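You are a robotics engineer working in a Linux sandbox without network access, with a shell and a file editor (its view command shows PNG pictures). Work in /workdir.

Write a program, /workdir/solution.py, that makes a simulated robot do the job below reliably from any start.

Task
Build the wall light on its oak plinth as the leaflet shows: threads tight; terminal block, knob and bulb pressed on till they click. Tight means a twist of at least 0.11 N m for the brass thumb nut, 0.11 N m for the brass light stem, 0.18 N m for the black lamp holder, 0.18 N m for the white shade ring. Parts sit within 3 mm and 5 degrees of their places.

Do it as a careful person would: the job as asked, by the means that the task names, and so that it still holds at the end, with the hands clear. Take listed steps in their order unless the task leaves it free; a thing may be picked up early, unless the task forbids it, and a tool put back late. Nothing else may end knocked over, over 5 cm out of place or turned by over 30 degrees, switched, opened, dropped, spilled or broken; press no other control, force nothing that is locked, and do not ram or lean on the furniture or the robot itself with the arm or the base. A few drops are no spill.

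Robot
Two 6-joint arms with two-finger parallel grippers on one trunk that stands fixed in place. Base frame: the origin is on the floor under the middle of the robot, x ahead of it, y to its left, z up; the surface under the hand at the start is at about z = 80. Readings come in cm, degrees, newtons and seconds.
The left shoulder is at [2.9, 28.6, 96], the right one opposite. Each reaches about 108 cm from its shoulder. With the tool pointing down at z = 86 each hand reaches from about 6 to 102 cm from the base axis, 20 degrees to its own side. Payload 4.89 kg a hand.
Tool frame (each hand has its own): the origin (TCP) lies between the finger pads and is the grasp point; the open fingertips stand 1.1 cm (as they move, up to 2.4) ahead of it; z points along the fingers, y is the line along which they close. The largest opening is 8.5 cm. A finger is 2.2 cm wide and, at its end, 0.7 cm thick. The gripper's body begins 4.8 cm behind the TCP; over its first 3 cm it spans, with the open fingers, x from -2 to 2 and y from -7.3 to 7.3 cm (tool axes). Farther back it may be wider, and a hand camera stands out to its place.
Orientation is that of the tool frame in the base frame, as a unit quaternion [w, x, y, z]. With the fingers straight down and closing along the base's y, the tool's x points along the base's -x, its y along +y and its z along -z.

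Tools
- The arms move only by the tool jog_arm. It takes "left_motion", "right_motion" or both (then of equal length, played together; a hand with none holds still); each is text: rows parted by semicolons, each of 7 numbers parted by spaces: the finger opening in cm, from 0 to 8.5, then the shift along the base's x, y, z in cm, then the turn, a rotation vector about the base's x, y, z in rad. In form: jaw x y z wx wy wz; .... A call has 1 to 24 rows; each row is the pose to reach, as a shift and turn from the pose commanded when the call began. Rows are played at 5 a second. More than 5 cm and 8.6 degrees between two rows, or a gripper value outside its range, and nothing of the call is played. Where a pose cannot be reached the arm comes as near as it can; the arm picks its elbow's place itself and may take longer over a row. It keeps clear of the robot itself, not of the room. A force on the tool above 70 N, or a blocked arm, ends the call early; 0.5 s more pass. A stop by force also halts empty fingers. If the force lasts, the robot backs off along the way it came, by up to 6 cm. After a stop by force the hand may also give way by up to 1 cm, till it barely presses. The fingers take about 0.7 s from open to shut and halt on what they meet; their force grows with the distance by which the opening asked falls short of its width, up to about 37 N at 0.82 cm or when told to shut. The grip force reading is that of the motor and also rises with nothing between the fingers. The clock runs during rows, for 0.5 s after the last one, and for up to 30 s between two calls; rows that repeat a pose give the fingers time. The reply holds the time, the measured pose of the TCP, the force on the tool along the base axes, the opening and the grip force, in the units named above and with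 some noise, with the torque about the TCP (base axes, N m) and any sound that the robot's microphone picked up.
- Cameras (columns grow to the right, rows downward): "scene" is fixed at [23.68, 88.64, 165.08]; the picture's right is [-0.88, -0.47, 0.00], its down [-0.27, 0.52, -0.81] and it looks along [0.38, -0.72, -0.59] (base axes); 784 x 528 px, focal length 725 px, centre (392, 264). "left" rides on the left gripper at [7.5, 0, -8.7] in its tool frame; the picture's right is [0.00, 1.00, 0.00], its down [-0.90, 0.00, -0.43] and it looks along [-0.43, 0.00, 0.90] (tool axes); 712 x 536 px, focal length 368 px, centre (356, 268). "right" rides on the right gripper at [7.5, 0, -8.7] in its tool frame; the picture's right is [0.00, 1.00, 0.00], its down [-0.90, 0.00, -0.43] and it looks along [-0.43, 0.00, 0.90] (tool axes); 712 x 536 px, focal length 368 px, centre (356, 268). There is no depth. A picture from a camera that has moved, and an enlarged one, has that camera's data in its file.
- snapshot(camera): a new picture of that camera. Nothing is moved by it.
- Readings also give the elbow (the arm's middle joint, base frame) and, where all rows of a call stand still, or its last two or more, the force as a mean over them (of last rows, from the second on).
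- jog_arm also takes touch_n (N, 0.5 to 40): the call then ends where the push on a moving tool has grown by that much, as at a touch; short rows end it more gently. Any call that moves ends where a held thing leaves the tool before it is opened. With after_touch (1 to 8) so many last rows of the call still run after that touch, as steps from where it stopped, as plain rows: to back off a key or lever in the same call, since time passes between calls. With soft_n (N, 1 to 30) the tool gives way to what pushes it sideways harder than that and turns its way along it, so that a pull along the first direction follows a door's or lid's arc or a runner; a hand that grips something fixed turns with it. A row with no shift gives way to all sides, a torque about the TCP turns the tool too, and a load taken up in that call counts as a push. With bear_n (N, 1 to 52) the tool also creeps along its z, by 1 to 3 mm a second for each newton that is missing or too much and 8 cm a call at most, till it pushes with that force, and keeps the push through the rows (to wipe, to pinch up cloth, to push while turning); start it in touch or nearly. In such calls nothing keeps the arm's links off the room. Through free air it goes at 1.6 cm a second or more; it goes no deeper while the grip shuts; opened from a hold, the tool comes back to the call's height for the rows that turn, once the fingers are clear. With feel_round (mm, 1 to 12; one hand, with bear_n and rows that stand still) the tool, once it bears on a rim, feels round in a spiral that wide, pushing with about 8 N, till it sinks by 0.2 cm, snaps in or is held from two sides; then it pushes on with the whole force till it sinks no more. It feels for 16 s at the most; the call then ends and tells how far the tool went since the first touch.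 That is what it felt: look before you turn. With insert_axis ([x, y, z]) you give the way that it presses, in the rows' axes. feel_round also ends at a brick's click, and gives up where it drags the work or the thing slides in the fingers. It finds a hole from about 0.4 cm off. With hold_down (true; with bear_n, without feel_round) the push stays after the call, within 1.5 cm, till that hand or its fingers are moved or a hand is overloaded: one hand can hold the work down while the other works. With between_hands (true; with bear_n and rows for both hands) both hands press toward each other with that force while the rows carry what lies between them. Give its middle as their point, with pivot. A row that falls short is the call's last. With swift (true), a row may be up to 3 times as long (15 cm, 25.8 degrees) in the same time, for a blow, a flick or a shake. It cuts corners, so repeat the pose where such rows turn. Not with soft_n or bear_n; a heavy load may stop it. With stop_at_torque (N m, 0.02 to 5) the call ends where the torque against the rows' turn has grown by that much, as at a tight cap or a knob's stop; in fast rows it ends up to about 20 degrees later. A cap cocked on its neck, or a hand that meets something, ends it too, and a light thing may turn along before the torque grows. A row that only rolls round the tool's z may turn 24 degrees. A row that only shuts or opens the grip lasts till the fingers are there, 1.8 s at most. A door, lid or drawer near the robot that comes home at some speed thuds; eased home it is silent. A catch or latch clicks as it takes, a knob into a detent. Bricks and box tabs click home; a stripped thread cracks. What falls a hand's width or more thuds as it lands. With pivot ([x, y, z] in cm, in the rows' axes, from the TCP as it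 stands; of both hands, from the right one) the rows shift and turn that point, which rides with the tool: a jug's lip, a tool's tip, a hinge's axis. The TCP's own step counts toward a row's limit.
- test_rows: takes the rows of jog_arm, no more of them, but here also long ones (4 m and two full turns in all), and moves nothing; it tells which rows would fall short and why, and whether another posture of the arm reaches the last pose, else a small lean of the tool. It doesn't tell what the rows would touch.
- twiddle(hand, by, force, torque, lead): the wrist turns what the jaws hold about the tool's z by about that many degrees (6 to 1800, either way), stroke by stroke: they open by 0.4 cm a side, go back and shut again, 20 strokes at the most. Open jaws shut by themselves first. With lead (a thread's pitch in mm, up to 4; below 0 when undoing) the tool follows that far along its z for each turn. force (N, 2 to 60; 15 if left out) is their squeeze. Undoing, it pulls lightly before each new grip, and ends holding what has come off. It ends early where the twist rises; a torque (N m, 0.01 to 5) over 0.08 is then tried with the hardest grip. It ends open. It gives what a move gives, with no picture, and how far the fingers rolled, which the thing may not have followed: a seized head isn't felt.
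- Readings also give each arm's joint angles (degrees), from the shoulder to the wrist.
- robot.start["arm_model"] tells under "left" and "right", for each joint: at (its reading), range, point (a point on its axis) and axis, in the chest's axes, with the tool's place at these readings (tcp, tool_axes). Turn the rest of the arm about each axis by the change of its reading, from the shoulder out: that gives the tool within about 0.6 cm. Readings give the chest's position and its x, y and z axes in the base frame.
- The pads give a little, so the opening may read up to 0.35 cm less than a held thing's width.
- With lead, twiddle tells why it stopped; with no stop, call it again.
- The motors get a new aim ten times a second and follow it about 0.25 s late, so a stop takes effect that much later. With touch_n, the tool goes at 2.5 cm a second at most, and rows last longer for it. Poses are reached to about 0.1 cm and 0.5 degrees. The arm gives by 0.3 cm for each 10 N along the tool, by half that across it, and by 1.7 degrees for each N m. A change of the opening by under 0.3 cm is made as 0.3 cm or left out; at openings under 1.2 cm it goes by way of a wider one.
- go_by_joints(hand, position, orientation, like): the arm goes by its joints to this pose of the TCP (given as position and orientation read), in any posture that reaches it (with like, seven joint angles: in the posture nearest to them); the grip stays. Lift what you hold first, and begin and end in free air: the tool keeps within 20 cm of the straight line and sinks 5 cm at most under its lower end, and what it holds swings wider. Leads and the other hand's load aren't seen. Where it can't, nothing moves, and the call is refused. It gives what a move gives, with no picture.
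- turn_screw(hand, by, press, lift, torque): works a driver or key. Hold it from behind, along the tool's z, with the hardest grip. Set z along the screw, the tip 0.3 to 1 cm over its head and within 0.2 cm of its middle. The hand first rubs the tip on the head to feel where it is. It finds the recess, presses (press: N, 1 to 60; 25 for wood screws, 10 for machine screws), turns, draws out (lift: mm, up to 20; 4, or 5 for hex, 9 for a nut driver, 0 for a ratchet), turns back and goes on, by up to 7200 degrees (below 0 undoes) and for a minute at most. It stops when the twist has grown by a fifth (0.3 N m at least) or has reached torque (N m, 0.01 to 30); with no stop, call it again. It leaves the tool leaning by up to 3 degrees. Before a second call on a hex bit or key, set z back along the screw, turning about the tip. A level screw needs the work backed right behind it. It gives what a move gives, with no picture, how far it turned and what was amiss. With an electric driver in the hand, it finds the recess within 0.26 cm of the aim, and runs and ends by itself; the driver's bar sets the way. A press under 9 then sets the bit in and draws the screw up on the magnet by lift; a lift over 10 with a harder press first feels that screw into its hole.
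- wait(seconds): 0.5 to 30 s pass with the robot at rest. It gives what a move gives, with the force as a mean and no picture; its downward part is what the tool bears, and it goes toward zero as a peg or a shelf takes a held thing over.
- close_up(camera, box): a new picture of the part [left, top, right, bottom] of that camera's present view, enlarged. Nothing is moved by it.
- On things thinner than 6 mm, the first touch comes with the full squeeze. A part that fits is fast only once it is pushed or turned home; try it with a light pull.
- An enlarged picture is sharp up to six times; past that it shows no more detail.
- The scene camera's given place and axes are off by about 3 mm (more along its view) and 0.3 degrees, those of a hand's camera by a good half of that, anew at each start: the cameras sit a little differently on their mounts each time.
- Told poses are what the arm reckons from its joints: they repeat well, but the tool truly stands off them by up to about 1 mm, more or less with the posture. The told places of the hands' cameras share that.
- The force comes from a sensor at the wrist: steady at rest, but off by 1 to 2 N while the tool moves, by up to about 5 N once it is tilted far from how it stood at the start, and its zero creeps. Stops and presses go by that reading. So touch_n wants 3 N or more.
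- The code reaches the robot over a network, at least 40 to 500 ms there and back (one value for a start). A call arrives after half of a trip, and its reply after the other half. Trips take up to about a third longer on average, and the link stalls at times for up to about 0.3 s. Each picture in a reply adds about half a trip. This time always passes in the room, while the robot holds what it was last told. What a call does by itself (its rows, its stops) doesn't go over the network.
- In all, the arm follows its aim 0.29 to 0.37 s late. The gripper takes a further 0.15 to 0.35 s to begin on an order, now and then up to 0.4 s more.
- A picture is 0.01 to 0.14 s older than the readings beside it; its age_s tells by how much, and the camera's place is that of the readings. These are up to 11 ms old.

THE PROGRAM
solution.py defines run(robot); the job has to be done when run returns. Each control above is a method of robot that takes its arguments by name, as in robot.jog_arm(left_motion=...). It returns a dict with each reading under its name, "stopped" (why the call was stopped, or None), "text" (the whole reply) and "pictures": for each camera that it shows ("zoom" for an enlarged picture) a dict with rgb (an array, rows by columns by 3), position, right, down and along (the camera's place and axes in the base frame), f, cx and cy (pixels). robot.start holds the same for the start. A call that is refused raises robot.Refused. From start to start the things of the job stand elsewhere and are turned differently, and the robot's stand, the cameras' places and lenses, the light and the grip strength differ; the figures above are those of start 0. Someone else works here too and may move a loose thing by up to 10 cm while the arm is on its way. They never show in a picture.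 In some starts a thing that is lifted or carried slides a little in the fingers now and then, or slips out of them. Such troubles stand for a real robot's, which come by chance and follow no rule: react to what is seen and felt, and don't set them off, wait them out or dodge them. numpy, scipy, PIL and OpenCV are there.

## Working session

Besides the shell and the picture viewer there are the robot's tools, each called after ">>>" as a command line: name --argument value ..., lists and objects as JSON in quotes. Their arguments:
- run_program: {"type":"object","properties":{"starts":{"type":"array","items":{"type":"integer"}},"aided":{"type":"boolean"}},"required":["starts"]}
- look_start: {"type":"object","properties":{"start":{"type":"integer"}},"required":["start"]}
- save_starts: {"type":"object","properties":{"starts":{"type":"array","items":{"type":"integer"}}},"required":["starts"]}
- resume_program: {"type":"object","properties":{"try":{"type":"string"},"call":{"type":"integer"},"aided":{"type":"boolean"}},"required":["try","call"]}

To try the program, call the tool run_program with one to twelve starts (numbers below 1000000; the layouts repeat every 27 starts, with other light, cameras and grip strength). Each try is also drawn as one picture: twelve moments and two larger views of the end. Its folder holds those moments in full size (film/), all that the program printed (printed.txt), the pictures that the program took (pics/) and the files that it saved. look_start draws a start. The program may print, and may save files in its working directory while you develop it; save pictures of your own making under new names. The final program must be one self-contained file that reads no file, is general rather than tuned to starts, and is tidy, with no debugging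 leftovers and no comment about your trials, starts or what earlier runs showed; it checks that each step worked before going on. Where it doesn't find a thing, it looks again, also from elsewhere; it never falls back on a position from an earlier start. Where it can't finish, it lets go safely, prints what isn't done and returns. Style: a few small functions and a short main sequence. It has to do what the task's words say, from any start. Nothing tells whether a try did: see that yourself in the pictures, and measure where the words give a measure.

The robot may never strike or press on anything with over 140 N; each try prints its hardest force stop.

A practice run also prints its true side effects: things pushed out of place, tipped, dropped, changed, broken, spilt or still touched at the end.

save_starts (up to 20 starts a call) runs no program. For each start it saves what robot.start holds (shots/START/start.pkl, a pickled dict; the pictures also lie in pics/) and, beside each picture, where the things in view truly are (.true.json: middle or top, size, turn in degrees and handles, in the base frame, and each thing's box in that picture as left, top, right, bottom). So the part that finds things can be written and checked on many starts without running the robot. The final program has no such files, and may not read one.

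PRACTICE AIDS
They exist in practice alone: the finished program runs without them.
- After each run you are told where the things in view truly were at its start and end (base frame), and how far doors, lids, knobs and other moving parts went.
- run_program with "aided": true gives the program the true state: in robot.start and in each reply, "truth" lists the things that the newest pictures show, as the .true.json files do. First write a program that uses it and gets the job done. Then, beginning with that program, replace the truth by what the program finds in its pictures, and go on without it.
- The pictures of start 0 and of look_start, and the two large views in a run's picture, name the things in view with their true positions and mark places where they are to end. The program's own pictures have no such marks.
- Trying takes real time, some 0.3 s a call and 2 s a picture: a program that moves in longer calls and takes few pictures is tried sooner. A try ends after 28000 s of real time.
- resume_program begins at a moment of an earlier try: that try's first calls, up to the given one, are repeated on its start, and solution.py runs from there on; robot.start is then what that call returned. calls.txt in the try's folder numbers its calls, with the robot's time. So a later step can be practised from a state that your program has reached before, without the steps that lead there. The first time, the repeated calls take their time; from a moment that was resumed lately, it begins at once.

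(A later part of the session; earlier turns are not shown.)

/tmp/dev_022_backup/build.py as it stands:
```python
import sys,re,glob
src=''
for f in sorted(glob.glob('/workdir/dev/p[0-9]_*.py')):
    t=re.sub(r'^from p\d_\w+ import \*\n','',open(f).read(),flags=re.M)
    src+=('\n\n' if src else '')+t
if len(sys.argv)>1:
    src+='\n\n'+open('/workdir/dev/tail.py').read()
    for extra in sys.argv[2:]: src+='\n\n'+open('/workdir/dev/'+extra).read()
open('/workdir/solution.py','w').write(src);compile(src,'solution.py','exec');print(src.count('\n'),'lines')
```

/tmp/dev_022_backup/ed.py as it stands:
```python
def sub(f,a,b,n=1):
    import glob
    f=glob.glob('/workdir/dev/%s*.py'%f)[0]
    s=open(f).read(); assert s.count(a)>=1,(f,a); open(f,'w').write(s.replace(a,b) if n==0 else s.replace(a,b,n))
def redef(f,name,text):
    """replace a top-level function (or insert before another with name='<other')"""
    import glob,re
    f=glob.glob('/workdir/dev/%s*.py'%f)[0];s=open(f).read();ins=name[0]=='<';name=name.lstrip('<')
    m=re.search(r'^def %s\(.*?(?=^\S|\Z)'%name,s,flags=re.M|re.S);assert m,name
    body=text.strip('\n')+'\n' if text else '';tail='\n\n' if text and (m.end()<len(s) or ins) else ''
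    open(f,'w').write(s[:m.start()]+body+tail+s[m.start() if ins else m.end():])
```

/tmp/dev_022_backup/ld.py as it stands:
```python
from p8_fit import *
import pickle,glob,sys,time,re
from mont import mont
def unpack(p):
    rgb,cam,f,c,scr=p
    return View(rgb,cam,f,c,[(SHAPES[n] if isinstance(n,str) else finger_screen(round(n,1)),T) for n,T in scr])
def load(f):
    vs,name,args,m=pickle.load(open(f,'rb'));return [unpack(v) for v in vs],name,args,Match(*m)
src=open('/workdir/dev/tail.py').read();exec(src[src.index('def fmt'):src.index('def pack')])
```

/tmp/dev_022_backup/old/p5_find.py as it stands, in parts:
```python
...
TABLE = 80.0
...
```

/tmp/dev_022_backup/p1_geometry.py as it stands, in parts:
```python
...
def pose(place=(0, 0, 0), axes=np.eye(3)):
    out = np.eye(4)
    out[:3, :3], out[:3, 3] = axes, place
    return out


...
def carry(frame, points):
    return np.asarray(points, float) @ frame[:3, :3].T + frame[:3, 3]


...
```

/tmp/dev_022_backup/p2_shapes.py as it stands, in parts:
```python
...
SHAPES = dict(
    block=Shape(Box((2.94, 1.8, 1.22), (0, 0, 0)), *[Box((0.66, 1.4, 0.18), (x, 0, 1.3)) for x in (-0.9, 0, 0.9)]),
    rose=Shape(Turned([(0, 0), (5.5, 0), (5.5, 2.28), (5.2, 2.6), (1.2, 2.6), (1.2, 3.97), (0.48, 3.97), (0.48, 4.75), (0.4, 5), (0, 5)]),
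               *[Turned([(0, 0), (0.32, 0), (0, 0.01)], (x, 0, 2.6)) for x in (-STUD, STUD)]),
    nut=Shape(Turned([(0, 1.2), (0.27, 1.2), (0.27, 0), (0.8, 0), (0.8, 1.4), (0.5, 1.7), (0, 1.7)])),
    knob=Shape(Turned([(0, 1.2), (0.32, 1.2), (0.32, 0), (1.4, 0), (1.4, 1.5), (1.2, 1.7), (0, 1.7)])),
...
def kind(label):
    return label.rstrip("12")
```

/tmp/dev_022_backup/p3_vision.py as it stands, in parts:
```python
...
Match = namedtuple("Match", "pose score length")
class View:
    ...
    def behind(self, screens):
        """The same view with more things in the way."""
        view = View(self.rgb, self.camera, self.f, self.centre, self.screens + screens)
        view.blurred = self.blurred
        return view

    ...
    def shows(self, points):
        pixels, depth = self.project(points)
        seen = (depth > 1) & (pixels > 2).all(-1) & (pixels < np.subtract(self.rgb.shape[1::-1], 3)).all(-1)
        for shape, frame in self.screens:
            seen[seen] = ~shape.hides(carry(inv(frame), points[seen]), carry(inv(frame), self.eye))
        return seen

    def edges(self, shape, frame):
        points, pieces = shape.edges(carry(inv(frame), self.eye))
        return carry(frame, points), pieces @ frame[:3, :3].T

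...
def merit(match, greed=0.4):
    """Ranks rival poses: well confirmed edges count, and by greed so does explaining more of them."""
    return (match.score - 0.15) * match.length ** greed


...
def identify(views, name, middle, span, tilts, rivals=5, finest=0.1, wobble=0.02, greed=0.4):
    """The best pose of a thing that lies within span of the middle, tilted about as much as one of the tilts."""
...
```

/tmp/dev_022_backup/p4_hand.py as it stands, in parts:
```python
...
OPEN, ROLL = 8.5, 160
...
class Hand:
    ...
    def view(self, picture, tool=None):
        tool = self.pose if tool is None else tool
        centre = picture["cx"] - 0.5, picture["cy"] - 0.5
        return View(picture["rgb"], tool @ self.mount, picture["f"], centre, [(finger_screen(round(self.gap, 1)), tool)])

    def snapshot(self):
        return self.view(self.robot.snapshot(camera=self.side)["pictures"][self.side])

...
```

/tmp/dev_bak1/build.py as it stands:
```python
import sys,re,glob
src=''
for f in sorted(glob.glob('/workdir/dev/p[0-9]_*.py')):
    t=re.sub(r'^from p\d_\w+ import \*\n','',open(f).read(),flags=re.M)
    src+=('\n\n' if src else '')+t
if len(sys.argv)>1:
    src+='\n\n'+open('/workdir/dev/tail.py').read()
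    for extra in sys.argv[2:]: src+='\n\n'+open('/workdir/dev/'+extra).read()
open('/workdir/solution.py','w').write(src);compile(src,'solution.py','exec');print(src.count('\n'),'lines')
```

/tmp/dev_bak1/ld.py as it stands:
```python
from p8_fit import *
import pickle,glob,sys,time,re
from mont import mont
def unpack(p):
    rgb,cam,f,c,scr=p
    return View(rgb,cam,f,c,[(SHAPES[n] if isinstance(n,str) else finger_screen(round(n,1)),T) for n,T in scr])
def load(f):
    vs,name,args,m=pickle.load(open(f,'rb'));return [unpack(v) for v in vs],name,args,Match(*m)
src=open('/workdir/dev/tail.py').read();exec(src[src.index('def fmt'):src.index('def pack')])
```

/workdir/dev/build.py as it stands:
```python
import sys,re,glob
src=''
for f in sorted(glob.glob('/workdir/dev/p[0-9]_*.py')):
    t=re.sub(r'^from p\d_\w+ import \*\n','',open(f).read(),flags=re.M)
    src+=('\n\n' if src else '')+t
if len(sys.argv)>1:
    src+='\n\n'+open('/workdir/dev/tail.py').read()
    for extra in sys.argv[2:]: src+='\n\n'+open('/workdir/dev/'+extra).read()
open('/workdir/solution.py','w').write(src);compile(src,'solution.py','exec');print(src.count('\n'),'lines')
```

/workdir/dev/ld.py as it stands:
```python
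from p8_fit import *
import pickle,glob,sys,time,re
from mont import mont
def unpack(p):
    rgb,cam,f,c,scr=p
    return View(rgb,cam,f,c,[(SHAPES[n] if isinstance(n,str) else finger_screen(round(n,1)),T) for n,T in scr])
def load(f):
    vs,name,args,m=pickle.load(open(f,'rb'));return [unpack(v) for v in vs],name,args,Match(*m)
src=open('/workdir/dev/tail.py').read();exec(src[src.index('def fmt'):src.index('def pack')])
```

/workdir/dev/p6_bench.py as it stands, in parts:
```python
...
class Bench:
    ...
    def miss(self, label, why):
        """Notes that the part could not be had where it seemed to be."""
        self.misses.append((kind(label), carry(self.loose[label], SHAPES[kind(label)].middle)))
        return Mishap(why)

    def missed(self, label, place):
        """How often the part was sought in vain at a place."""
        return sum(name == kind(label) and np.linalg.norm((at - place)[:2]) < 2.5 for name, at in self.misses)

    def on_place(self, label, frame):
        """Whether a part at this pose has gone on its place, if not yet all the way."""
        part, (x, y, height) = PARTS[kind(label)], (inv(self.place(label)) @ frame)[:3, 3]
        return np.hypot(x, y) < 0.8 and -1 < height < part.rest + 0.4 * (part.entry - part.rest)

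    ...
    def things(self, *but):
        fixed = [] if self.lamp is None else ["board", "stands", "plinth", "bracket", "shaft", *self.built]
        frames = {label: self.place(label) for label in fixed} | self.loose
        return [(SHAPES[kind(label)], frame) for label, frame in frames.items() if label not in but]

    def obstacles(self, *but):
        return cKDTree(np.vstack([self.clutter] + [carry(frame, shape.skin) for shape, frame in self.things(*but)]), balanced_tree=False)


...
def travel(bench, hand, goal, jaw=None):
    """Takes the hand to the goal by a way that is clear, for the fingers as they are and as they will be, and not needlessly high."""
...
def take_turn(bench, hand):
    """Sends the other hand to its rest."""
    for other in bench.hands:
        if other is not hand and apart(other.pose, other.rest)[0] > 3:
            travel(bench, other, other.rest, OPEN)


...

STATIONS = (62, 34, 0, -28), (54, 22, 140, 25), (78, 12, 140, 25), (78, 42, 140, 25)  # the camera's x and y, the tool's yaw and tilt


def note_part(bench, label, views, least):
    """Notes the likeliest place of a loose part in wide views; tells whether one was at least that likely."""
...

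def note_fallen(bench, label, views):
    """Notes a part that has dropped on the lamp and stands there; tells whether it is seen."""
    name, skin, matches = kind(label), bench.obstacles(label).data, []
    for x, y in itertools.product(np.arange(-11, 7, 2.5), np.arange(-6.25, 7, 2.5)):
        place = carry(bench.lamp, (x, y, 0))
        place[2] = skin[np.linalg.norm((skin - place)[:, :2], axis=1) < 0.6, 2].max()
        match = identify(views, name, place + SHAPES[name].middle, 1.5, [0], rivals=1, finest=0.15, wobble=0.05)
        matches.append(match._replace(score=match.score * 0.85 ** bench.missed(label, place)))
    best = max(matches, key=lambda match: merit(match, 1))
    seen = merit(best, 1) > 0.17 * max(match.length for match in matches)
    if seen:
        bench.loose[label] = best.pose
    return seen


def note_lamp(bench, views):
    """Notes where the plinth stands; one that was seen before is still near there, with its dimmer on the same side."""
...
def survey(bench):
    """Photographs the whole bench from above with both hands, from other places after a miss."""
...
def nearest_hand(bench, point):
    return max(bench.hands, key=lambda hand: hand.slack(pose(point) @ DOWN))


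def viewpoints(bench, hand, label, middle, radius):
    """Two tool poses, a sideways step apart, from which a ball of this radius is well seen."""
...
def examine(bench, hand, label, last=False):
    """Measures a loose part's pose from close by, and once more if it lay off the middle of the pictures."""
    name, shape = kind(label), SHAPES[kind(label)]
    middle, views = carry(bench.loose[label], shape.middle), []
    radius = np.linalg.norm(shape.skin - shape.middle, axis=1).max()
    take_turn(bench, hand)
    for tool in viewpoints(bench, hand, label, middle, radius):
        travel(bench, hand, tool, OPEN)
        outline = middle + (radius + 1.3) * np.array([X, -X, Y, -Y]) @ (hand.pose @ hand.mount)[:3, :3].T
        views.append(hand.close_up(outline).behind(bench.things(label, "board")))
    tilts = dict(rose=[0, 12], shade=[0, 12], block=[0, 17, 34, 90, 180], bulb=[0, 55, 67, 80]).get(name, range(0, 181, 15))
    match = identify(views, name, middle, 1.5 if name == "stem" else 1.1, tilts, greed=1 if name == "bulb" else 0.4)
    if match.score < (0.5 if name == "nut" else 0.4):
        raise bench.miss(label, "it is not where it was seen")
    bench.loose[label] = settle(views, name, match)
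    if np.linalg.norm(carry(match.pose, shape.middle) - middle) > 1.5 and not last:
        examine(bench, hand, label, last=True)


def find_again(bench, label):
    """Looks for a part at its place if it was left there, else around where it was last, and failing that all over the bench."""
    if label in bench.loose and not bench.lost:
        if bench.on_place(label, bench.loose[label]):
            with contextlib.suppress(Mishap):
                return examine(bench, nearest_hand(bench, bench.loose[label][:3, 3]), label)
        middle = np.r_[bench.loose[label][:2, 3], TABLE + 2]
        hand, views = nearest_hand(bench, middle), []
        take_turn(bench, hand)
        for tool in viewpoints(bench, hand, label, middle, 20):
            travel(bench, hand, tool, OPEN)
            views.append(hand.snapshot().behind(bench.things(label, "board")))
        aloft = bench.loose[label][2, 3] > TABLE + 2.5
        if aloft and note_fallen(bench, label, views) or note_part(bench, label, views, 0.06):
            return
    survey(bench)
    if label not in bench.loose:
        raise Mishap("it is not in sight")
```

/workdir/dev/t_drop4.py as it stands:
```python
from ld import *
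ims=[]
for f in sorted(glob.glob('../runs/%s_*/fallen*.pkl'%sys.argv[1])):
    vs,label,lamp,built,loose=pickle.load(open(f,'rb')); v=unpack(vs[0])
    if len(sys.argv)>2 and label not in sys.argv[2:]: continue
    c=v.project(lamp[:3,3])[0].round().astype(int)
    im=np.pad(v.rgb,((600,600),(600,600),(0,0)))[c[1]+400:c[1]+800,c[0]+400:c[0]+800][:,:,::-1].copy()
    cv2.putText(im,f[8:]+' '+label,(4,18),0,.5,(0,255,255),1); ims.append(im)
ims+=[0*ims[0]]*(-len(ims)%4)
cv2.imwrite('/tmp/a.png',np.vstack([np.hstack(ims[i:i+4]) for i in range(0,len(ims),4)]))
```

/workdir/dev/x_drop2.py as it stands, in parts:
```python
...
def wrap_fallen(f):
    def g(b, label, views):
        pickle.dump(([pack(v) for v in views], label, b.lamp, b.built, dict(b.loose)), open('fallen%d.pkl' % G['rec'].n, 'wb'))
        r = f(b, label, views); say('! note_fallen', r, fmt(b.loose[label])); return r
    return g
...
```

```bash
cd /workdir/dev; cat > /tmp/e.py <<'EOF'
from ed import *
redef('p6_','note_fallen','''
def note_fallen(bench, label, views):
    """Notes a part that has dropped on the lamp and lies there; tells whether it is seen."""
    name, shape, skin, matches = kind(label), SHAPES[kind(label)], bench.obstacles(label).data, []
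    span = 1 + shape.size / 3
    for x, y in np.mgrid[-11.5:7.5:1.6 * span, -6.5:7.5:1.6 * span].reshape(2, -1).T:
        place = carry(bench.lamp, (x, y, 0))
        place[2] = skin[np.linalg.norm((skin - place)[:, :2], axis=1) < 0.6, 2].max() + shape.middle[2]
        match = identify(views, name, place, span, TILTS[name] if shape.size > 5 else [0], rivals=3, finest=span / 10, wobble=0.05, greed=1)
        matches.append(match._replace(score=match.score * 0.85 ** bench.missed(label, match.pose[:3, 3])))
    best = max(matches, key=lambda match: merit(match, 1))
    seen = merit(best, 1) > 0.15 * max(match.length for match in matches)
    if seen:
        bench.loose[label] = best.pose
    return seen
''')
sub('p6_','''the tool's yaw and tilt
''','''the tool's yaw and tilt
TILTS = dict(rose=[0, 15, 30], shade=[0, 15, 30], block=[0, 17, 34, 90, 180], bulb=[0, 55, 67, 80])
''')
sub('p6_','''    tilts = dict(rose=[0, 12], shade=[0, 12], block=[0, 17, 34, 90, 180], bulb=[0, 55, 67, 80]).get(name, range(0, 181, 15))
    match = identify(views, name, middle, 1.5 if name == "stem" else 1.1, tilts, greed=1 if name == "bulb" else 0.4)
    if match.score < (0.5 if name == "nut" else 0.4):
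''','''    match = identify(views, name, middle, 1.5 if name == "stem" else 1.1, TILTS.get(name, range(0, 181, 15)), greed=1 if name == "bulb" else 0.4)
    in_sight = max(view.shows(view.edges(shape, match.pose)[0]).mean() for view in views)
    if match.score < (0.5 if name == "nut" else 0.4) or in_sight < 0.45:
''')
sub('p6_','''carry(self.loose[label], SHAPES[kind(label)].middle)))''','''carry(self.loose.get(label, pose()), SHAPES[kind(label)].middle)))''')
redef('p6_','find_again','''
def look_around(bench, label, point):
    """Two wide views of the bench round a point."""
    middle = np.r_[point[:2], TABLE + 2]
    hand, views = nearest_hand(bench, middle), []
    take_turn(bench, hand)
    for tool in viewpoints(bench, hand, label, middle, 20):
        travel(bench, hand, tool, OPEN)
        views.append(hand.snapshot().behind(bench.things(label, "board")))
    return views


def find_again(bench, label):
    """Looks for a part at its place if it was left there, else around where it was last, then all over the bench and on the lamp."""
    if label in bench.loose and not bench.lost:
        last = bench.loose[label]
        if bench.on_place(label, last):
            with contextlib.suppress(Mishap):
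                return examine(bench, nearest_hand(bench, last[:3, 3]), label)
        views, aloft = look_around(bench, label, last[:3, 3]), last[2, 3] > TABLE + 2.2
        if (aloft and note_fallen(bench, label, views)) or note_part(bench, label, views, 0.06):
            return
    survey(bench)
    if label not in bench.loose and not note_fallen(bench, label, look_around(bench, label, bench.lamp[:3, 3])):
        raise bench.miss(label, "it is not in sight")
''')
EOF
PYTHONPATH=.:$PYTHONPATH python3 /tmp/e.py
cat > t_sight.py <<'EOF'
from ld import *
out=[]
for f in sorted(glob.glob('../runs/02[0-4]_*/ov/*identify*.pkl')):
    vs,name,args,m=pickle.load(open(f,'rb'))
    if vs[0][2]<400 and len(vs)>2: continue
    m=Match(*m)
    if m.score<0.4: continue
    views=[unpack(v) for v in vs]
    out.append((round(max(v.shows(v.edges(SHAPES[name],m.pose)[0]).mean() for v in views),2),f[8:],round(m.score,2)))
out.sort(); print(len(out)); print(*out[:12],sep='\n')
EOF
PYTHONPATH=.:$PYTHONPATH python3 t_sight.py; grep -n "rose.*PLACES\|def line_up" p5_find.py p3_vision.py; cd ..; python3 dev/build.py dev x_drop2.py
```

```text
373
(np.float64(0.63), '022_start266/ov/027_0347_identify_knob.pkl', np.float64(0.44))
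(np.float64(0.98), '022_start259/ov/054_0431_identify_shade.pkl', np.float64(0.79))
(np.float64(0.98), '022_start264/ov/058_0468_identify_shade.pkl', np.float64(0.76))
(np.float64(0.98), '022_start266/ov/055_0532_identify_shade.pkl', np.float64(0.69))
(np.float64(0.99), '020_start216/ov/058_0450_identify_shade.pkl', np.float64(0.8))
(np.float64(0.99), '020_start219/ov/057_0491_identify_shade.pkl', np.float64(0.77))
(np.float64(0.99), '020_start222/ov/052_0501_identify_shade.pkl', np.float64(0.73))
(np.float64(0.99), '020_start233/ov/053_0421_identify_shade.pkl', np.float64(0.76))
(np.float64(0.99), '020_start234/ov/056_0560_identify_shade.pkl', np.float64(0.75))
(np.float64(0.99), '020_start236/ov/065_0608_identify_shade.pkl', np.float64(0.61))
(np.float64(0.99), '020_start241/ov/057_0490_identify_shade.pkl', np.float64(0.74))
(np.float64(0.99), '021_start244/ov/054_0429_identify_shade.pkl', np.float64(0.8))
p3_vision.py:164:def line_up_holes(views, frame):
1509 lines
```

```bash
cd /workdir; sed -i 's/in_sight < 0.45/in_sight < 0.5/' dev/p6_*.py; python3 dev/build.py dev x_drop2.py
```

```text
1509 lines
```

>>> run_program --starts '[256,258,259,267]'

```text
start 256: the program ran to its end; ended at 1524 s after 1127 calls; force stops 0; side effects: none; picture: runs/025_start256/film.png
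truly, at the start (base frame, cm): brass cover rose middle [87.7, 23.7, 83.4], turned -114.0 degrees; brass gallery cup middle [73.1, 19.5, 81.5], turned -70.0 degrees; green enamel shade middle [85.5, -16.5, 82.4], turned -90.0 degrees; lever terminal block middle [66.5, 23.6, 81.4], turned 0.0 degrees; brass thumb nut middle [69.2, 11.3, 81.7], turned -44.0 degrees; brass thumb nut middle [69.3, 35.7, 81.7], turned -145.0 degrees; black dimmer knob middle [68.6, -7.2, 81.7], turned 56.0 degrees; brass light stem middle [80.6, 33.4, 81.8], turned -135.0 degrees; black lamp holder middle [56.8, -3.1, 82.2], turned -128.0 degrees; white shade ring middle [59.3, -19.7, 80.6], turned 145.0 degrees; opal globe bulb middle [71.5, -15.2, 84.1], turned -90.0 degrees; oak moulding middle [72.0, -39.0, 84.0], turned -90.0 degrees; drill driver chuck middle [88.7, 46.0, 100.7], turned to -0.0 degrees (shut 0.0, open 360.0); green block battery middle [79.0, -33.0, 80.8], turned -90.0 degrees; smoke detector test button middle [84.8, -38.0, 83.4], slid to -0.0 (shut 0.0, open 0.4); oak light plinth middle [81.0, 5.0, 83.9], turned -90.0 degrees
truly, at the end (base frame, cm): brass cover rose middle [81.2, 7.3, 85.6], turned -90.0 degrees; brass gallery cup middle [73.1, 19.4, 81.5], turned -70.0 degrees; green enamel shade middle [85.5, -16.6, 82.4], turned -90.0 degrees; brass thumb nut middle [81.1, 3.8, 86.5], turned -30.0 degrees; brass thumb nut middle [81.1, 11.0, 86.5], turned 160.0 degrees; black dimmer knob middle [79.0, -0.9, 84.1], turned 53.0 degrees; brass light stem middle [80.5, 33.1, 81.8], turned -103.0 degrees; black lamp holder middle [51.0, 9.7, 81.9], turned -122.0 degrees; white shade ring middle [59.3, -19.7, 80.6], turned 145.0 degrees; opal globe bulb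 middle [71.5, -15.3, 84.1], turned -90.0 degrees
truly, parts that move: drill driver chuck turns from 0 (shut) to 360 (open) degrees: -0 at the start, -0 to -0 on the way, -0 at the end; smoke detector test button slides from 0 (shut) to 4 (open) mm: -0 at the start, -0 to -0 on the way, -0 at the end; drill driver direction switch slides from 0 (shut) to 8 (open) mm: 0 at the start, 0 to 0 on the way, 0 at the end; drill driver battery release button slides from 0 (shut) to 4 (open) mm: -0 at the start, -0 to -0 on the way, -0 at the end; arbor press ram slides from 0 (shut) to 40 (open) mm: -0 at the start, -0 to -0 on the way, -0 at the end; glue gun trigger slides from 0 (shut) to 12 (open) mm: -0 at the start, -0 to -0 on the way, -0 at the end; glue gun switch turns from -8 (shut) to 8 (open) degrees: -8 at the start, -8 to -8 on the way, -8 at the end; arbor press lever turns from 0 (shut) to 100 (open) degrees: -0 at the start, -0 to -0 on the way, -0 at the end
block: dropped on purpose
rose: dropped on purpose
rose: dropped on purpose
nut1: dropped on purpose
nut2: dropped on purpose
knob: it is not where it was seen
knob: dropped on purpose
knob: the fingers did not find it
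knob: it is not where it was seen
knob: there is no room to grip it
knob: the fingers did not find it
knob: it is not where it was seen
knob: it is not where it was seen
knob: it is not where it was seen
knob: it is not where it was seen
knob: it is not where it was seen
knob: it is not where it was seen
Not done: knob, stem, cup, holder, shade, ring, bulb

start 258: the program ran to its end; ended at 999 s after 774 calls; force stops 2, the hardest at 70 N; side effects: none; picture: runs/025_start258/film.png
truly, at the start (base frame, cm): brass cover rose middle [88.9, 32.0, 83.4], turned 82.0 degrees; brass gallery cup middle [67.3, 29.3, 81.5], turned -71.0 degrees; green enamel shade middle [87.6, -13.2, 82.4], turned 78.0 degrees; lever terminal block middle [68.8, 17.2, 81.6], turned 22.0 degrees; brass thumb nut middle [82.8, 43.3, 80.8], turned -2.0 degrees; brass thumb nut middle [65.2, 36.7, 80.8], turned -94.0 degrees; black dimmer knob middle [56.4, 5.6, 80.8], turned 77.0 degrees; brass light stem middle [68.2, 22.6, 81.8], turned -64.0 degrees; black lamp holder middle [67.5, -1.8, 83.1], turned 51.0 degrees; white shade ring middle [71.6, -19.8, 81.5], turned -44.0 degrees; opal globe bulb middle [57.5, -11.4, 81.9], turned -135.0 degrees; drill driver chuck middle [88.7, 51.0, 100.7], turned to -0.0 degrees (shut 0.0, open 360.0); drill driver trigger middle [98.2, 51.0, 95.9], slid to -0.0 (shut 0.0, open 0.8); drill driver middle [99.5, 51.0, 94.4], turned 90.0 degrees; blue crew t-shirt middle [84.0, 66.3, 84.5], its own corners (two of the hem, then the upper outer ends) [[73.2, 65.5, 80.8], [85.0, 66.9, 80.1], [73.6, 59.8, 80.1], [76.7, 72.3, 80.1]], the middle of its top edge [96.7, 63.1, 80.3], 11% lying open
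truly, at the end (base frame, cm): brass cover rose middle [54.8, 15.7, 84.7], turned 137.0 degrees; brass gallery cup middle [67.7, 29.3, 81.5], turned -71.0 degrees; brass thumb nut middle [52.0, 18.2, 85.6], turned -44.0 degrees; brass thumb nut middle [59.9, 10.6, 83.1], turned -93.0 degrees; black dimmer knob middle [55.0, 4.4, 80.8], turned 96.0 degrees; brass light stem middle [68.6, 22.5, 81.8], turned -67.0 degrees; black lamp holder middle [67.9, -1.8, 83.1], turned 50.0 degrees; white shade ring middle [72.0, -19.8, 81.5], turned -44.0 degrees; opal globe bulb middle [57.5, -11.4, 81.9], turned -135.0 degrees
truly, parts that move: drill driver chuck turns from 0 (shut) to 360 (open) degrees: -0 at the start, -0 to -0 on the way, -0 at the end; drill driver trigger slides from 0 (shut) to 8 (open) mm: -0 at the start, -0 to -0 on the way, -0 at the end; drill driver direction switch slides from 0 (shut) to 8 (open) mm: 0 at the start, 0 to 0 on the way, 0 at the end; drill driver battery release button slides from 0 (shut) to 4 (open) mm: -0 at the start, -0 to -0 on the way, -0 at the end; glue gun trigger slides from 0 (shut) to 12 (open) mm: -0 at the start, -0 to -0 on the way, -0 at the end; arbor press ram slides from 0 (shut) to 40 (open) mm: -0 at the start, -0 to -0 on the way, -0 at the end; smoke detector test button slides from 0 (shut) to 4 (open) mm: -0 at the start, -0 to -0 on the way, -0 at the end; glue gun switch turns from -8 (shut) to 8 (open) degrees: -8 at the start, -8 to -8 on the way, -8 at the end
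block: dropped on purpose
rose: dropped on purpose
rose: dropped on purpose
nut1: dropped on purpose
nut2: dropped on purpose
nut2: the arm was stopped on its way
nut2: it is not where it was seen
nut2: there is no room to grip it
nut2: it is not where it was seen
nut2: it is not where it was seen
nut2: there is no room to grip it
nut2: it is not where it was seen
nut2: it is not where it was seen
nut2: it is not where it was seen
nut2: it is not where it was seen
nut2: there is no room to grip it
Not done: nut2, knob, stem, cup, holder, shade, ring, bulb

start 259: the program ran to its end; ended at 1891 s after 1186 calls; force stops 0; side effects: none; picture: runs/025_start259/film.png
truly, at the start (base frame, cm): brass cover rose middle [81.5, 18.5, 83.4], turned -90.0 degrees; brass gallery cup middle [62.6, 17.6, 81.5], turned -150.0 degrees; green enamel shade middle [80.5, -21.5, 82.4], turned -90.0 degrees; lever terminal block middle [78.2, 33.4, 80.7], turned 35.0 degrees; brass thumb nut middle [66.2, 9.8, 81.7], turned 96.0 degrees; brass thumb nut middle [63.9, 34.2, 80.8], turned 157.0 degrees; black dimmer knob middle [63.0, -5.5, 81.7], turned 8.0 degrees; brass light stem middle [67.9, 28.2, 81.8], turned 138.0 degrees; black lamp holder middle [54.1, -11.3, 82.2], turned -133.0 degrees; white shade ring middle [64.3, -34.1, 80.6], turned 103.0 degrees; opal globe bulb middle [66.5, -20.2, 84.1], turned -90.0 degrees; oak moulding middle [67.0, -44.0, 84.0], turned -90.0 degrees; green block battery middle [74.0, -38.0, 80.8], turned -90.0 degrees; oak light plinth middle [76.0, 0.0, 83.9], turned -90.0 degrees; drill driver chuck middle [83.7, 41.0, 100.7], turned to -0.0 degrees (shut 0.0, open 360.0); smoke detector test button middle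 [79.8, -43.0, 83.4], slid to -0.0 (shut 0.0, open 0.4)
truly, at the end (base frame, cm): brass cover rose middle [76.3, 2.3, 85.6], turned -90.0 degrees; brass gallery cup middle [76.3, 2.2, 93.3], turned -165.0 degrees; green enamel shade middle [76.4, 2.3, 96.8], turned -75.0 degrees; brass thumb nut middle [76.2, 6.0, 86.5], turned -67.0 degrees; brass thumb nut middle [76.2, -1.2, 86.5], turned 138.0 degrees; black dimmer knob middle [76.2, -6.3, 84.3], turned 34.0 degrees; brass light stem middle [76.3, 2.3, 90.5], turned -106.0 degrees; black lamp holder middle [76.3, 2.3, 95.0], turned -97.0 degrees; white shade ring middle [76.3, 2.3, 96.1], turned 105.0 degrees; opal globe bulb middle [75.8, 2.9, 98.9], turned 15.0 degrees; glue gun switch middle [75.0, -62.0, 94.9], turned to -8.0 degrees (shut -8.0, open 8.0); oak moulding middle [67.0, -44.0, 84.0], turned -90.0 degrees
truly, parts that move: drill driver chuck turns from 0 (shut) to 360 (open) degrees: -0 at the start, -0 to -0 on the way, -0 at the end; smoke detector test button slides from 0 (shut) to 4 (open) mm: -0 at the start, -0 to -0 on the way, -0 at the end; glue gun switch turns from -8 (shut) to 8 (open) degrees: -8 at the start, -8 to -8 on the way, -8 at the end; drill driver trigger slides from 0 (shut) to 8 (open) mm: -0 at the start, -0 to -0 on the way, -0 at the end; drill driver direction switch slides from 0 (shut) to 8 (open) mm: 0 at the start, 0 to 0 on the way, 0 at the end; arbor press ram slides from 0 (shut) to 40 (open) mm: -0 at the start, -0 to -0 on the way, -0 at the end; arbor press lever turns from 0 (shut) to 100 (open) degrees: -0 at the start, -0 to -0 on the way, -0 at the end; fluted dowel slides from 0 (shut) to 25 (open) mm: 0 at the start, 0 to 0 on the way, 0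 at the end
block: dropped on purpose
rose: dropped on purpose
rose: dropped on purpose
nut1: dropped on purpose
nut2: dropped on purpose
knob: dropped on purpose
cup: dropped on purpose
holder: dropped on purpose
ring: dropped on purpose
bulb: dropped on purpose
bulb: the fingers did not find it
bulb: it does not go on its place
bulb: it does not go on its place
bulb: it does not go on its place
bulb: it does not go on its place
bulb: the fingers did not find it
bulb: it does not go on its place
bulb: the fingers did not find it
bulb: it does not go on its place
bulb: the fingers did not find it
bulb: it does not go on its place
Not done: bulb

start 267: the program ran to its end; ended at 1335 s after 1034 calls; force stops 2, the hardest at 78 N; side effects: none; picture: runs/025_start267/film.png
truly, at the start (base frame, cm): brass cover rose middle [89.3, 18.6, 83.4], turned 54.0 degrees; brass gallery cup middle [77.0, 33.9, 80.6], turned -39.0 degrees; green enamel shade middle [85.5, -21.5, 82.4], turned -90.0 degrees; lever terminal block middle [66.5, 19.7, 81.4], turned -162.0 degrees; brass thumb nut middle [75.4, 13.6, 81.7], turned -84.0 degrees; brass thumb nut middle [69.0, 25.1, 81.7], turned 81.0 degrees; black dimmer knob middle [64.3, 2.4, 80.8], turned 5.0 degrees; brass light stem middle [85.4, 30.1, 81.8], turned 19.0 degrees; black lamp holder middle [59.6, -7.1, 82.2], turned 82.0 degrees; white shade ring middle [68.9, -33.2, 80.6], turned 24.0 degrees; opal globe bulb middle [62.4, -19.9, 81.9], turned 119.0 degrees; oak moulding middle [72.0, -44.0, 84.0], turned -90.0 degrees; green block battery middle [79.0, -38.0, 80.8], turned -90.0 degrees; smoke detector test button middle [84.8, -43.0, 83.4], slid to -0.0 (shut 0.0, open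 0.4); drill driver chuck middle [88.7, 41.0, 100.7], turned to -0.0 degrees (shut 0.0, open 360.0); smoke detector middle [87.0, -43.0, 81.5], turned -90.0 degrees
truly, at the end (base frame, cm): brass cover rose middle [54.3, 9.8, 85.6], turned 120.0 degrees; brass gallery cup middle [77.0, 33.9, 80.6], turned -39.0 degrees; green enamel shade middle [85.5, -21.5, 82.4], turned -90.0 degrees; brass thumb nut middle [52.3, 13.0, 86.0], turned 49.0 degrees; brass light stem middle [85.4, 30.1, 81.8], turned 22.0 degrees; black lamp holder middle [59.6, -7.1, 82.2], turned 82.0 degrees; white shade ring middle [68.9, -33.2, 80.6], turned 24.0 degrees; opal globe bulb middle [62.4, -19.9, 81.9], turned 119.0 degrees
truly, parts that move: smoke detector test button slides from 0 (shut) to 4 (open) mm: -0 at the start, -0 to -0 on the way, -0 at the end; drill driver chuck turns from 0 (shut) to 360 (open) degrees: -0 at the start, -98.2 to -0 on the way, -98.2 at the end; drill driver trigger slides from 0 (shut) to 8 (open) mm: -0 at the start, -0 to -0 on the way, -0 at the end; drill driver direction switch slides from 0 (shut) to 8 (open) mm: 0 at the start, 0 to 0 on the way, 0 at the end; arbor press lever turns from 0 (shut) to 100 (open) degrees: -0 at the start, -0 to -0 on the way, -0 at the end; arbor press ram slides from 0 (shut) to 40 (open) mm: -0 at the start, -0 to -0 on the way, -0 at the end; glue gun trigger slides from 0 (shut) to 12 (open) mm: -0 at the start, -0 to -0 on the way, -0 at the end; glue gun switch turns from -8 (shut) to 8 (open) degrees: -8 at the start, -8 to -8 on the way, -8 at the end
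block: dropped on purpose
rose: dropped on purpose
rose: dropped on purpose
nut1: dropped on purpose
nut1: it slipped out of the fingers
nut2: it is not where it was seen
nut2: it is not where it was seen
nut2: it is not where it was seen
nut2: it is not where it was seen
nut2: it is not where it was seen
nut2: it is not where it was seen
nut2: it is not where it was seen
nut2: it is not where it was seen
nut2: the arm was stopped on its way
nut2: it is not where it was seen
nut2: it is not where it was seen
nut2: it is not where it was seen
Not done: nut2, knob, stem, cup, holder, shade, ring, bulb
```

```bash
cd /workdir; awk '/> complete nut1/,0' runs/025_start267/log.txt | grep -v "^  #" | grep -vE "> (let_go|best_grasp|free_hands|lower|press)|TEST" | cut -c1-190 | head -70
```

```text
#181 t266 r505 > complete nut1
#181 t266 r505 > examine left nut1
#189 t278 r521 identify 18 nut score 0.83 len 22.8 p[75.45 13.53 80.88] tilt 0.2 dir 102 yaw 0.0 mid [75.45 13.54 81.73]
#189 t278 r522 fit 19 settle nut score 0.82 len 22.8 p[75.45 13.54 80.9 ] tilt 0.0 dir 0 yaw 0.0 moved [-0.  0. -0.] 0.0 deg
#189 t278 r522 seen p[75.45 13.54 80.9 ] tilt 0.0 dir 0 yaw 0.0
#189 t278 r522 > pick nut1
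#189 t278 r522 grasp left incline 0 width 1.6 shallow False open 3.2 direct True
#196 t290 r541 ! DROP nut1 p[76.2   5.19 90.62] tilt 0.4 dir 93 yaw -0.0
#201 t297 r553 > find_again nut1
#207 t302 r567 ! note_fallen False p[76.2   5.2  90.62] tilt 0.4 dir 93 yaw -0.0
#207 t302 r567 > survey
#257 t352 r667 > note_scene
#257 t352 r676 lamp p[80.99  2.5  83.1 ] tilt 0.0 dir 0 yaw 90.1 clutter 25115
#257 t352 r676    shade p[ 85.45 -21.55  80.85] tilt 0.0 dir 0 yaw 0.0 mid [ 85.4 -21.6  82.4]
#257 t352 r676    cup p[77.11 33.82 79.86] tilt 5.9 dir 29 yaw -0.1 mid [77.2 33.8 80.5]
#257 t352 r676    stem p[84.57 33.11 81.34] tilt 86.3 dir -72 yaw -73.9 mid [85.6 29.9 81.6]
#257 t352 r676    holder p[59.5  -7.22 79.81] tilt 1.1 dir 31 yaw -0.0 mid [59.5 -7.2 82.1]
#257 t352 r676    bulb p[ 60.9  -17.4   80.56] tilt 65.5 dir -60 yaw -62.4 mid [ 62.8 -20.7  82.3]
#257 t352 r676    ring p[ 68.85 -33.2   80.09] tilt 2.2 dir -38 yaw 0.0 mid [ 68.9 -33.2  80.7]
#257 t352 r676    knob p[64.38  2.31 80.07] tilt 2.9 dir 40 yaw -0.0 mid [64.4  2.3 80.9]
#257 t352 r676    nut1 p[69.06 25.22 80.61] tilt 6.2 dir -68 yaw 0.1 mid [69.1 25.1 81.5]
#257 t352 r676 > examine left nut1
#265 t373 r706 identify 20 nut score 0.82 len 22.8 p[69.05 25.04 80.89] tilt 0.3 dir 161 yaw 0.0 mid [69.05 25.04 81.74]
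#265 t373 r706 fit 21 settle nut score 0.82 len 22.8 p[69.04 25.05 80.9 ] tilt 0.0 dir 0 yaw 0.0 moved [-0.  0. -0.] 0.0 deg
#265 t373 r706 seen p[69.04 25.05 80.9 ] tilt 0.0 dir 0 yaw 0.0
#265 t373 r706 > pick nut1
#265 t373 r706 grasp left incline 0 width 1.6 shallow False open 3.2 direct True
#270 t381 r721 ! pick it slipped out of the fingers
#272 t384 r725 > find_again nut1
#278 t389 r736 ! note_fallen False p[69.04 25.   83.48] tilt 0.5 dir 104 yaw 0.0
#278 t389 r737 > examine left nut1
#284 t395 r749 identify 22 nut score 0.82 len 22.6 p[69.12 24.87 80.89] tilt 0.1 dir 161 yaw 0.0 mid [69.12 24.87 81.74]
#284 t395 r749 fit 23 settle nut score 0.82 len 22.6 p[69.11 24.87 80.9 ] tilt 0.0 dir 0 yaw 0.0 moved [-0. -0. -0.] 0.0 deg
#284 t395 r749 seen p[69.11 24.87 80.9 ] tilt 0.0 dir 0 yaw 0.0
#284 t395 r749 > pick nut1
#284 t395 r749 grasp left incline 0 width 1.6 shallow False open 3.2 direct True
#289 t405 r764 > aim_at_place left
#295 t412 r785 fit 24 check_hold nut score 0.70 len 9.2 p[80.91  6.13 89.15] tilt 0.3 dir -81 yaw -30.0 moved [-0.   -0.01  0.05] 0.2 deg
#295 t412 r785 fit 25 check_hold nut score 0.70 len 9.1 p[80.91  6.13 89.17] tilt 0.2 dir -46 yaw -30.0 moved [-0.01 -0.01  0.07] 0.3 deg
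#295 t412 r785 fit 26 aim_at_place rose score 0.46 len 115.7 p[81.02  2.48 83.14] tilt 0.0 dir 0 yaw 90.5 moved [ 0.04 -0.03  0.04] 0.5 deg
#298 t418 r801 < lower None height 0.49 off [ 0.   -0.05]
#298 t418 r801 > screw left
#334 t504 r988 > tighten left
#348 t524 r1042 < tighten True height 0.07 off [ 0.04 -0.03]
#350 t527 r1047 > verify left nut1
#351 t527 r1049 fit 27 verify nut score 0.84 len 11.5 p[81.03  6.04 85.7 ] tilt 0.1 dir 6 yaw 90.5 moved [ 0.04 -0.04 -0.  ] 0.1 deg
#351 t527 r1049 > complete nut2
#351 t527 r1049 > find_again nut2
#351 t527 r1049 > survey
#401 t577 r1143 > note_scene
#401 t577 r1152 lamp p[81.02  2.48 83.1 ] tilt 0.0 dir 0 yaw 90.5 clutter 28068
#401 t577 r1152    shade p[ 85.48 -21.57  80.88] tilt 0.0 dir 0 yaw 0.0 mid [ 85.5 -21.6  82.4]
#401 t577 r1152    cup p[77.18 33.8  79.97] tilt 5.9 dir 32 yaw -0.1 mid [77.2 33.8 80.6]
#401 t577 r1152    stem p[84.62 33.08 81.23] tilt 86.4 dir -72 yaw -74.1 mid [85.6 29.9 81.4]
#401 t577 r1152    holder p[59.54 -7.26 79.84] tilt 1.2 dir 26 yaw -0.0 mid [59.6 -7.2 82.1]
#401 t577 r1152    bulb p[ 60.93 -17.46  80.55] tilt 65.5 dir -60 yaw -62.4 mid [ 62.8 -20.7  82.3]
#401 t577 r1152    ring p[ 68.86 -33.25  80.09] tilt 1.9 dir -9 yaw -0.0 mid [ 68.9 -33.3  80.7]
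#401 t577 r1152    knob p[64.44  2.25 80.12] tilt 3.2 dir 40 yaw -0.0 mid [64.5  2.3 81. ]
#401 t577 r1152    nut2 p[77.51 54.04 81.03] tilt 36.4 dir -128 yaw -135.8 mid [77.2 53.6 81.7]
#401 t577 r1152 > examine left nut2
#409 t597 r1178 identify 28 nut score 0.29 len 20.0 p[76.21 52.81 82.65] tilt 70.2 dir 32 yaw 31.3 mid [76.89 53.23 82.94]
#409 t597 r1178 ! examine it is not where it was seen
#409 t597 r1178 > find_again nut2
#415 t603 r1189 > survey
#465 t653 r1271 > note_scene
#465 t653 r1277 lamp p[81.02  2.48 83.1 ] tilt 0.0 dir 0 yaw 90.5 clutter 27829
#465 t653 r1277    shade p[ 85.49 -21.58  80.84] tilt 0.0 dir 0 yaw 0.0 mid [ 85.5 -21.6  82.3]
#465 t653 r1277    cup p[77.14 33.76 79.79] tilt 5.5 dir 38 yaw -0.1 mid [77.2 33.8 80.4]
#465 t653 r1277    stem p[84.62 33.2  81.62] tilt 88.1 dir -72 yaw -73.6 mid [85.7 30.  81.7]
#465 t653 r1277    holder p[59.57 -7.15 79.87] tilt 1.2 dir -38 yaw 0.0 mid [59.6 -7.2 82.1]
```

```bash
cd /workdir; awk '/> complete nut2/,0' runs/025_start258/log.txt | grep -v "^  #" | grep -vE "> (let_go|best_grasp|free_hands|lower|press)|TEST" | cut -c1-190 | head -34
```

```text
#275 t414 r905 > complete nut2
#275 t414 r905 > examine left nut2
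#281 t420 r916 identify 27 nut score 0.84 len 19.2 p[66.01 36.68 80.8 ] tilt 90.1 dir 176 yaw -6.9 mid [65.16 36.74 80.79]
#281 t420 r916 seen p[66.01 36.68 80.8 ] tilt 90.1 dir 176 yaw 176.0
#281 t420 r916 > pick nut2
#281 t420 r917 grasp left incline 70 width 1.6 shallow False open 3.2 direct False
#286 t428 r928 > set_down left
#289 t434 r940 fit 28 check_hold nut score 0.77 len 8.8 p[52.   30.18 81.96] tilt 0.3 dir -149 yaw -60.3 moved [ 0.03 -0.04 -0.05] 0.3 deg
#289 t434 r940 fit 29 check_hold nut score 0.78 len 8.8 p[52.   30.18 81.96] tilt 0.4 dir -148 yaw -60.2 moved [ 0.03 -0.04 -0.05] 0.4 deg
#293 t440 r950 > examine left nut2
#299 t447 r961 identify 30 nut score 0.80 len 22.6 p[51.96 30.23 80.01] tilt 0.0 dir 51 yaw 0.0 mid [51.96 30.23 80.86]
#299 t447 r961 fit 31 settle nut score 0.80 len 22.6 p[51.96 30.23 80.  ] tilt 0.0 dir 0 yaw 0.0 moved [ 0. -0.  0.] 0.0 deg
#299 t447 r961 seen p[51.96 30.23 80.  ] tilt 0.0 dir 0 yaw 0.0
#299 t447 r961 > pick nut2
#299 t447 r961 grasp left incline 0 width 1.6 shallow False open 3.2 direct True
#306 t459 r984 ! DROP nut2 p[80.86  6.26 90.58] tilt 0.2 dir 37 yaw -15.9
#311 t465 r993 > find_again nut2
#317 t470 r1005 ! note_fallen True p[80.87 16.01 86.06] tilt 0.0 dir 0 yaw 0.0
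#317 t470 r1005 > examine left nut2
#323 t477 r1017 identify 32 nut score 0.74 len 20.9 p[80.99 16.17 85.77] tilt 0.3 dir 137 yaw -0.0 mid [80.99 16.17 86.62]
#323 t477 r1017 fit 33 settle nut score 0.73 len 21.3 p[80.99 16.17 85.77] tilt 0.0 dir 0 yaw -0.0 moved [-0.  0. -0.] 0.0 deg
#323 t477 r1017 seen p[80.99 16.17 85.77] tilt 0.0 dir 0 yaw -0.0
#323 t477 r1017 > pick nut2
#323 t477 r1018 grasp left incline -10 width 1.6 shallow False open 3.2 direct False
#328 t486 r1038 > set_down left
#330 t490 r1053 ! set_down the arm was stopped on its way
#330 t490 r1053 > set_down left
#332 t492 r1058 ! set_down the arm was stopped on its way
#335 t495 r1067 > find_again nut2
#341 t500 r1078 ! note_fallen False p[51.93 18.27 84.25] tilt 0.5 dir 80 yaw -0.2
#341 t500 r1079 > survey
#391 t548 r1170 > note_scene
#391 t548 r1180 lamp p[80.98 12.54 83.1 ] tilt 0.0 dir 0 yaw 89.4 clutter 32214
#391 t548 r1180    shade p[ 88.03 -13.17  81.05] tilt 0.0 dir 0 yaw 0.0 mid [ 88.  -13.2  82.5]
```

```bash
cd /workdir/dev; PYTHONPATH=.:$PYTHONPATH python3 t_drop4.py 025 nut1 nut2 knob cup holder; python3 - <<'EOF'
import cv2
im=cv2.imread('/tmp/a.png');print(im.shape); cv2.imwrite('/tmp/a.png',cv2.resize(im,None,fx=.75,fy=.75,interpolation=cv2.INTER_AREA))
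EOF
cat t_near.py | head -40; grep -nE "stopped in|> (examine|pick|set_down|survey)" ../runs/025_start267/log.txt | awk -F'#' '$2+0>400' | cut -c1-260
```

```text
(1200, 1600, 3)
from ld import *
from sv import Dummy
run,s=sys.argv[1:3]
d=f'../runs/{run}_start{s}'
lamp,built,loose,cl,*_=pickle.load(open(sorted(glob.glob(d+'/state*.pkl'))[1],'rb'))
tree=cKDTree(cl[(cl[:,2]>95)&(cl[:,0]<lamp[0,3]+17)&(cl[:,1]>lamp[1,3]+25)])
b=Bench(Dummy()); H=dict(l=b.hands[0],r=b.hands[1]); cur={}
for line in open(d+'/log.txt'):
    m=re.match(r'  #(\d+) t(\d+) \(\d+s\) (.) n(\d+) \[(.*?)\] (.*?) -> p\[(.*?)\] tilt(\S+) j6 (\S+) gap(\S+) g\d+ (.*)',line)
    if not m: continue
    n,t,side,rows,row,opt,p,tilt,j6,gap,rest=m.groups(); h=H[side]; row=np.array(row.split(),float); p=np.array(p.split(','),float)
    prev=cur.get(side,pose(p-row[1:4])@DOWN)
    T=pose(p,Rotation.from_rotvec(row[4:]).as_matrix()@prev[:3,:3])
    if float(tilt)<1.5: T=pose(p)@DOWN
    T=T@turn(Z,-float(j6)-h.roll(T)); cur[side]=T
    def clear(T):
        mid,rad=h.balls(T,float(gap)); f=tree.query(mid)[0]-rad; return round(f.min(),1),int(f.argmin())-len(f)
    e=clear(T); w=min(clear(x) for x in h.line(prev,T,1))
    if min(e[0],w[0])<float(sys.argv[3]): print(n,t,side,'n'+rows,p,tilt,j6,'end',e,'line',w,opt,rest[:60])
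    if n in sys.argv[4:]:
        w,le,fa,link=h.joints(T); side=unit(fa-le); q=tree.data[tree.query(fa)[1]]-fa
        print('   nearest to forearm end: out %.1f radial %.1f'%(q@side,np.linalg.norm(q-side*(q@side))),fa.round(1),(q+fa).round(1))
        mid,rad=h.balls(T,float(gap)); f=cKDTree(cl).query(mid)[0]-rad; k=np.argsort(f)[:4]; print('   all clutter',[(int(i-len(f)),round(f[i],1),cl[cKDTree(cl).query(mid[i])[1]].round(1)) for i in k])
371:#401 t577 r1152 > examine left nut2
381:#415 t603 r1189 > survey
409:#465 t653 r1277 > examine right nut2
420:#479 t680 r1316 > survey
449:#531 t731 r1410 > examine left nut2
459:#545 t758 r1443 > examine left nut2
468:#557 t771 r1465 > survey
496:#607 t821 r1557 > examine right nut2
505:#619 t839 r1584 > survey
534:#671 t890 r1679 > examine right nut2
543:#683 t910 r1709 > survey
572:#735 t961 r1807 > examine left nut2
582:#749 t988 r1853 > survey
610:#799 t1036 r1944 > examine right nut2
620:#811 t1058 r1976 > survey
652:#871 t1131 r2101 > examine left nut2
658:#877 t1138 r2113 > pick nut2
665:#882 t1147 r2127 > set_down left
666:  #884 t1151 (11s) l n14 [0.00 -29.22 7.66 -6.16 -0.01 0.00 -0.01]  -> p[52.34, 12.91, 87.92] tilt9.9 j6 -39 gap1.56 g35 F[-2.3, 1.9, -0.8] M[-0.15, -0.12, -0.04] stopped in row 14 (left hand): the force on the tool passed its limit at 70 N (the readings a
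669:#884 t1151 r2140 > set_down left
673:  #888 t1154 (4s) l n11 [0.00 -0.10 0.03 -4.39 0.13 0.07 0.01] {'touch_n': 4} -> p[52.45, 12.84, 87.85] tilt9.8 j6 -39 gap1.56 g35 F[-3.9, 0.6, 3.1] M[-0.07, 0.0, -0.06] stopped in row 2 (left hand): the force on the tool passed its limit at 78 N (the read
674:  #889 t1155 (4s) l n24 [0.00 -0.13 0.02 -3.53 0.07 0.04 0.01] {'touch_n': 3} -> p[52.49, 12.86, 87.89] tilt9.9 j6 -39 gap1.56 g35 F[0.1, 0.6, -1.8] M[-0.11, -0.03, 0.01] stopped in row 3 (left hand): the force on the tool changed by as much as was asked; 
682:#897 t1163 r2172 > survey
710:#947 t1214 r2270 > examine left nut2
720:#961 t1242 r2313 > survey
748:#1011 t1292 r2415 > examine left nut2
759:#1026 t1324 r2459 > examine left nut2Traceback (most recent call last):
  File "/workdir/dev/t_drop4.py", line 8, in <module>
    cv2.putText(im,f[8:]+' '+label,(4,18),0,.5,(0,255,255),1); ims.append(im)
    ~~~~~~~~~~~^^^^^^^^^^^^^^^^^^^^^^^^^^^^^^^^^^^^^^^^^^^^^^
cv2.error: OpenCV(4.12.0) :-1: error: (-5:Bad argument) in function 'putText'
> Overload resolution failed:
>  - Layout of the output array img is incompatible with cv::Mat
>  - Expected Ptr<cv::UMat> for argument 'img'
```

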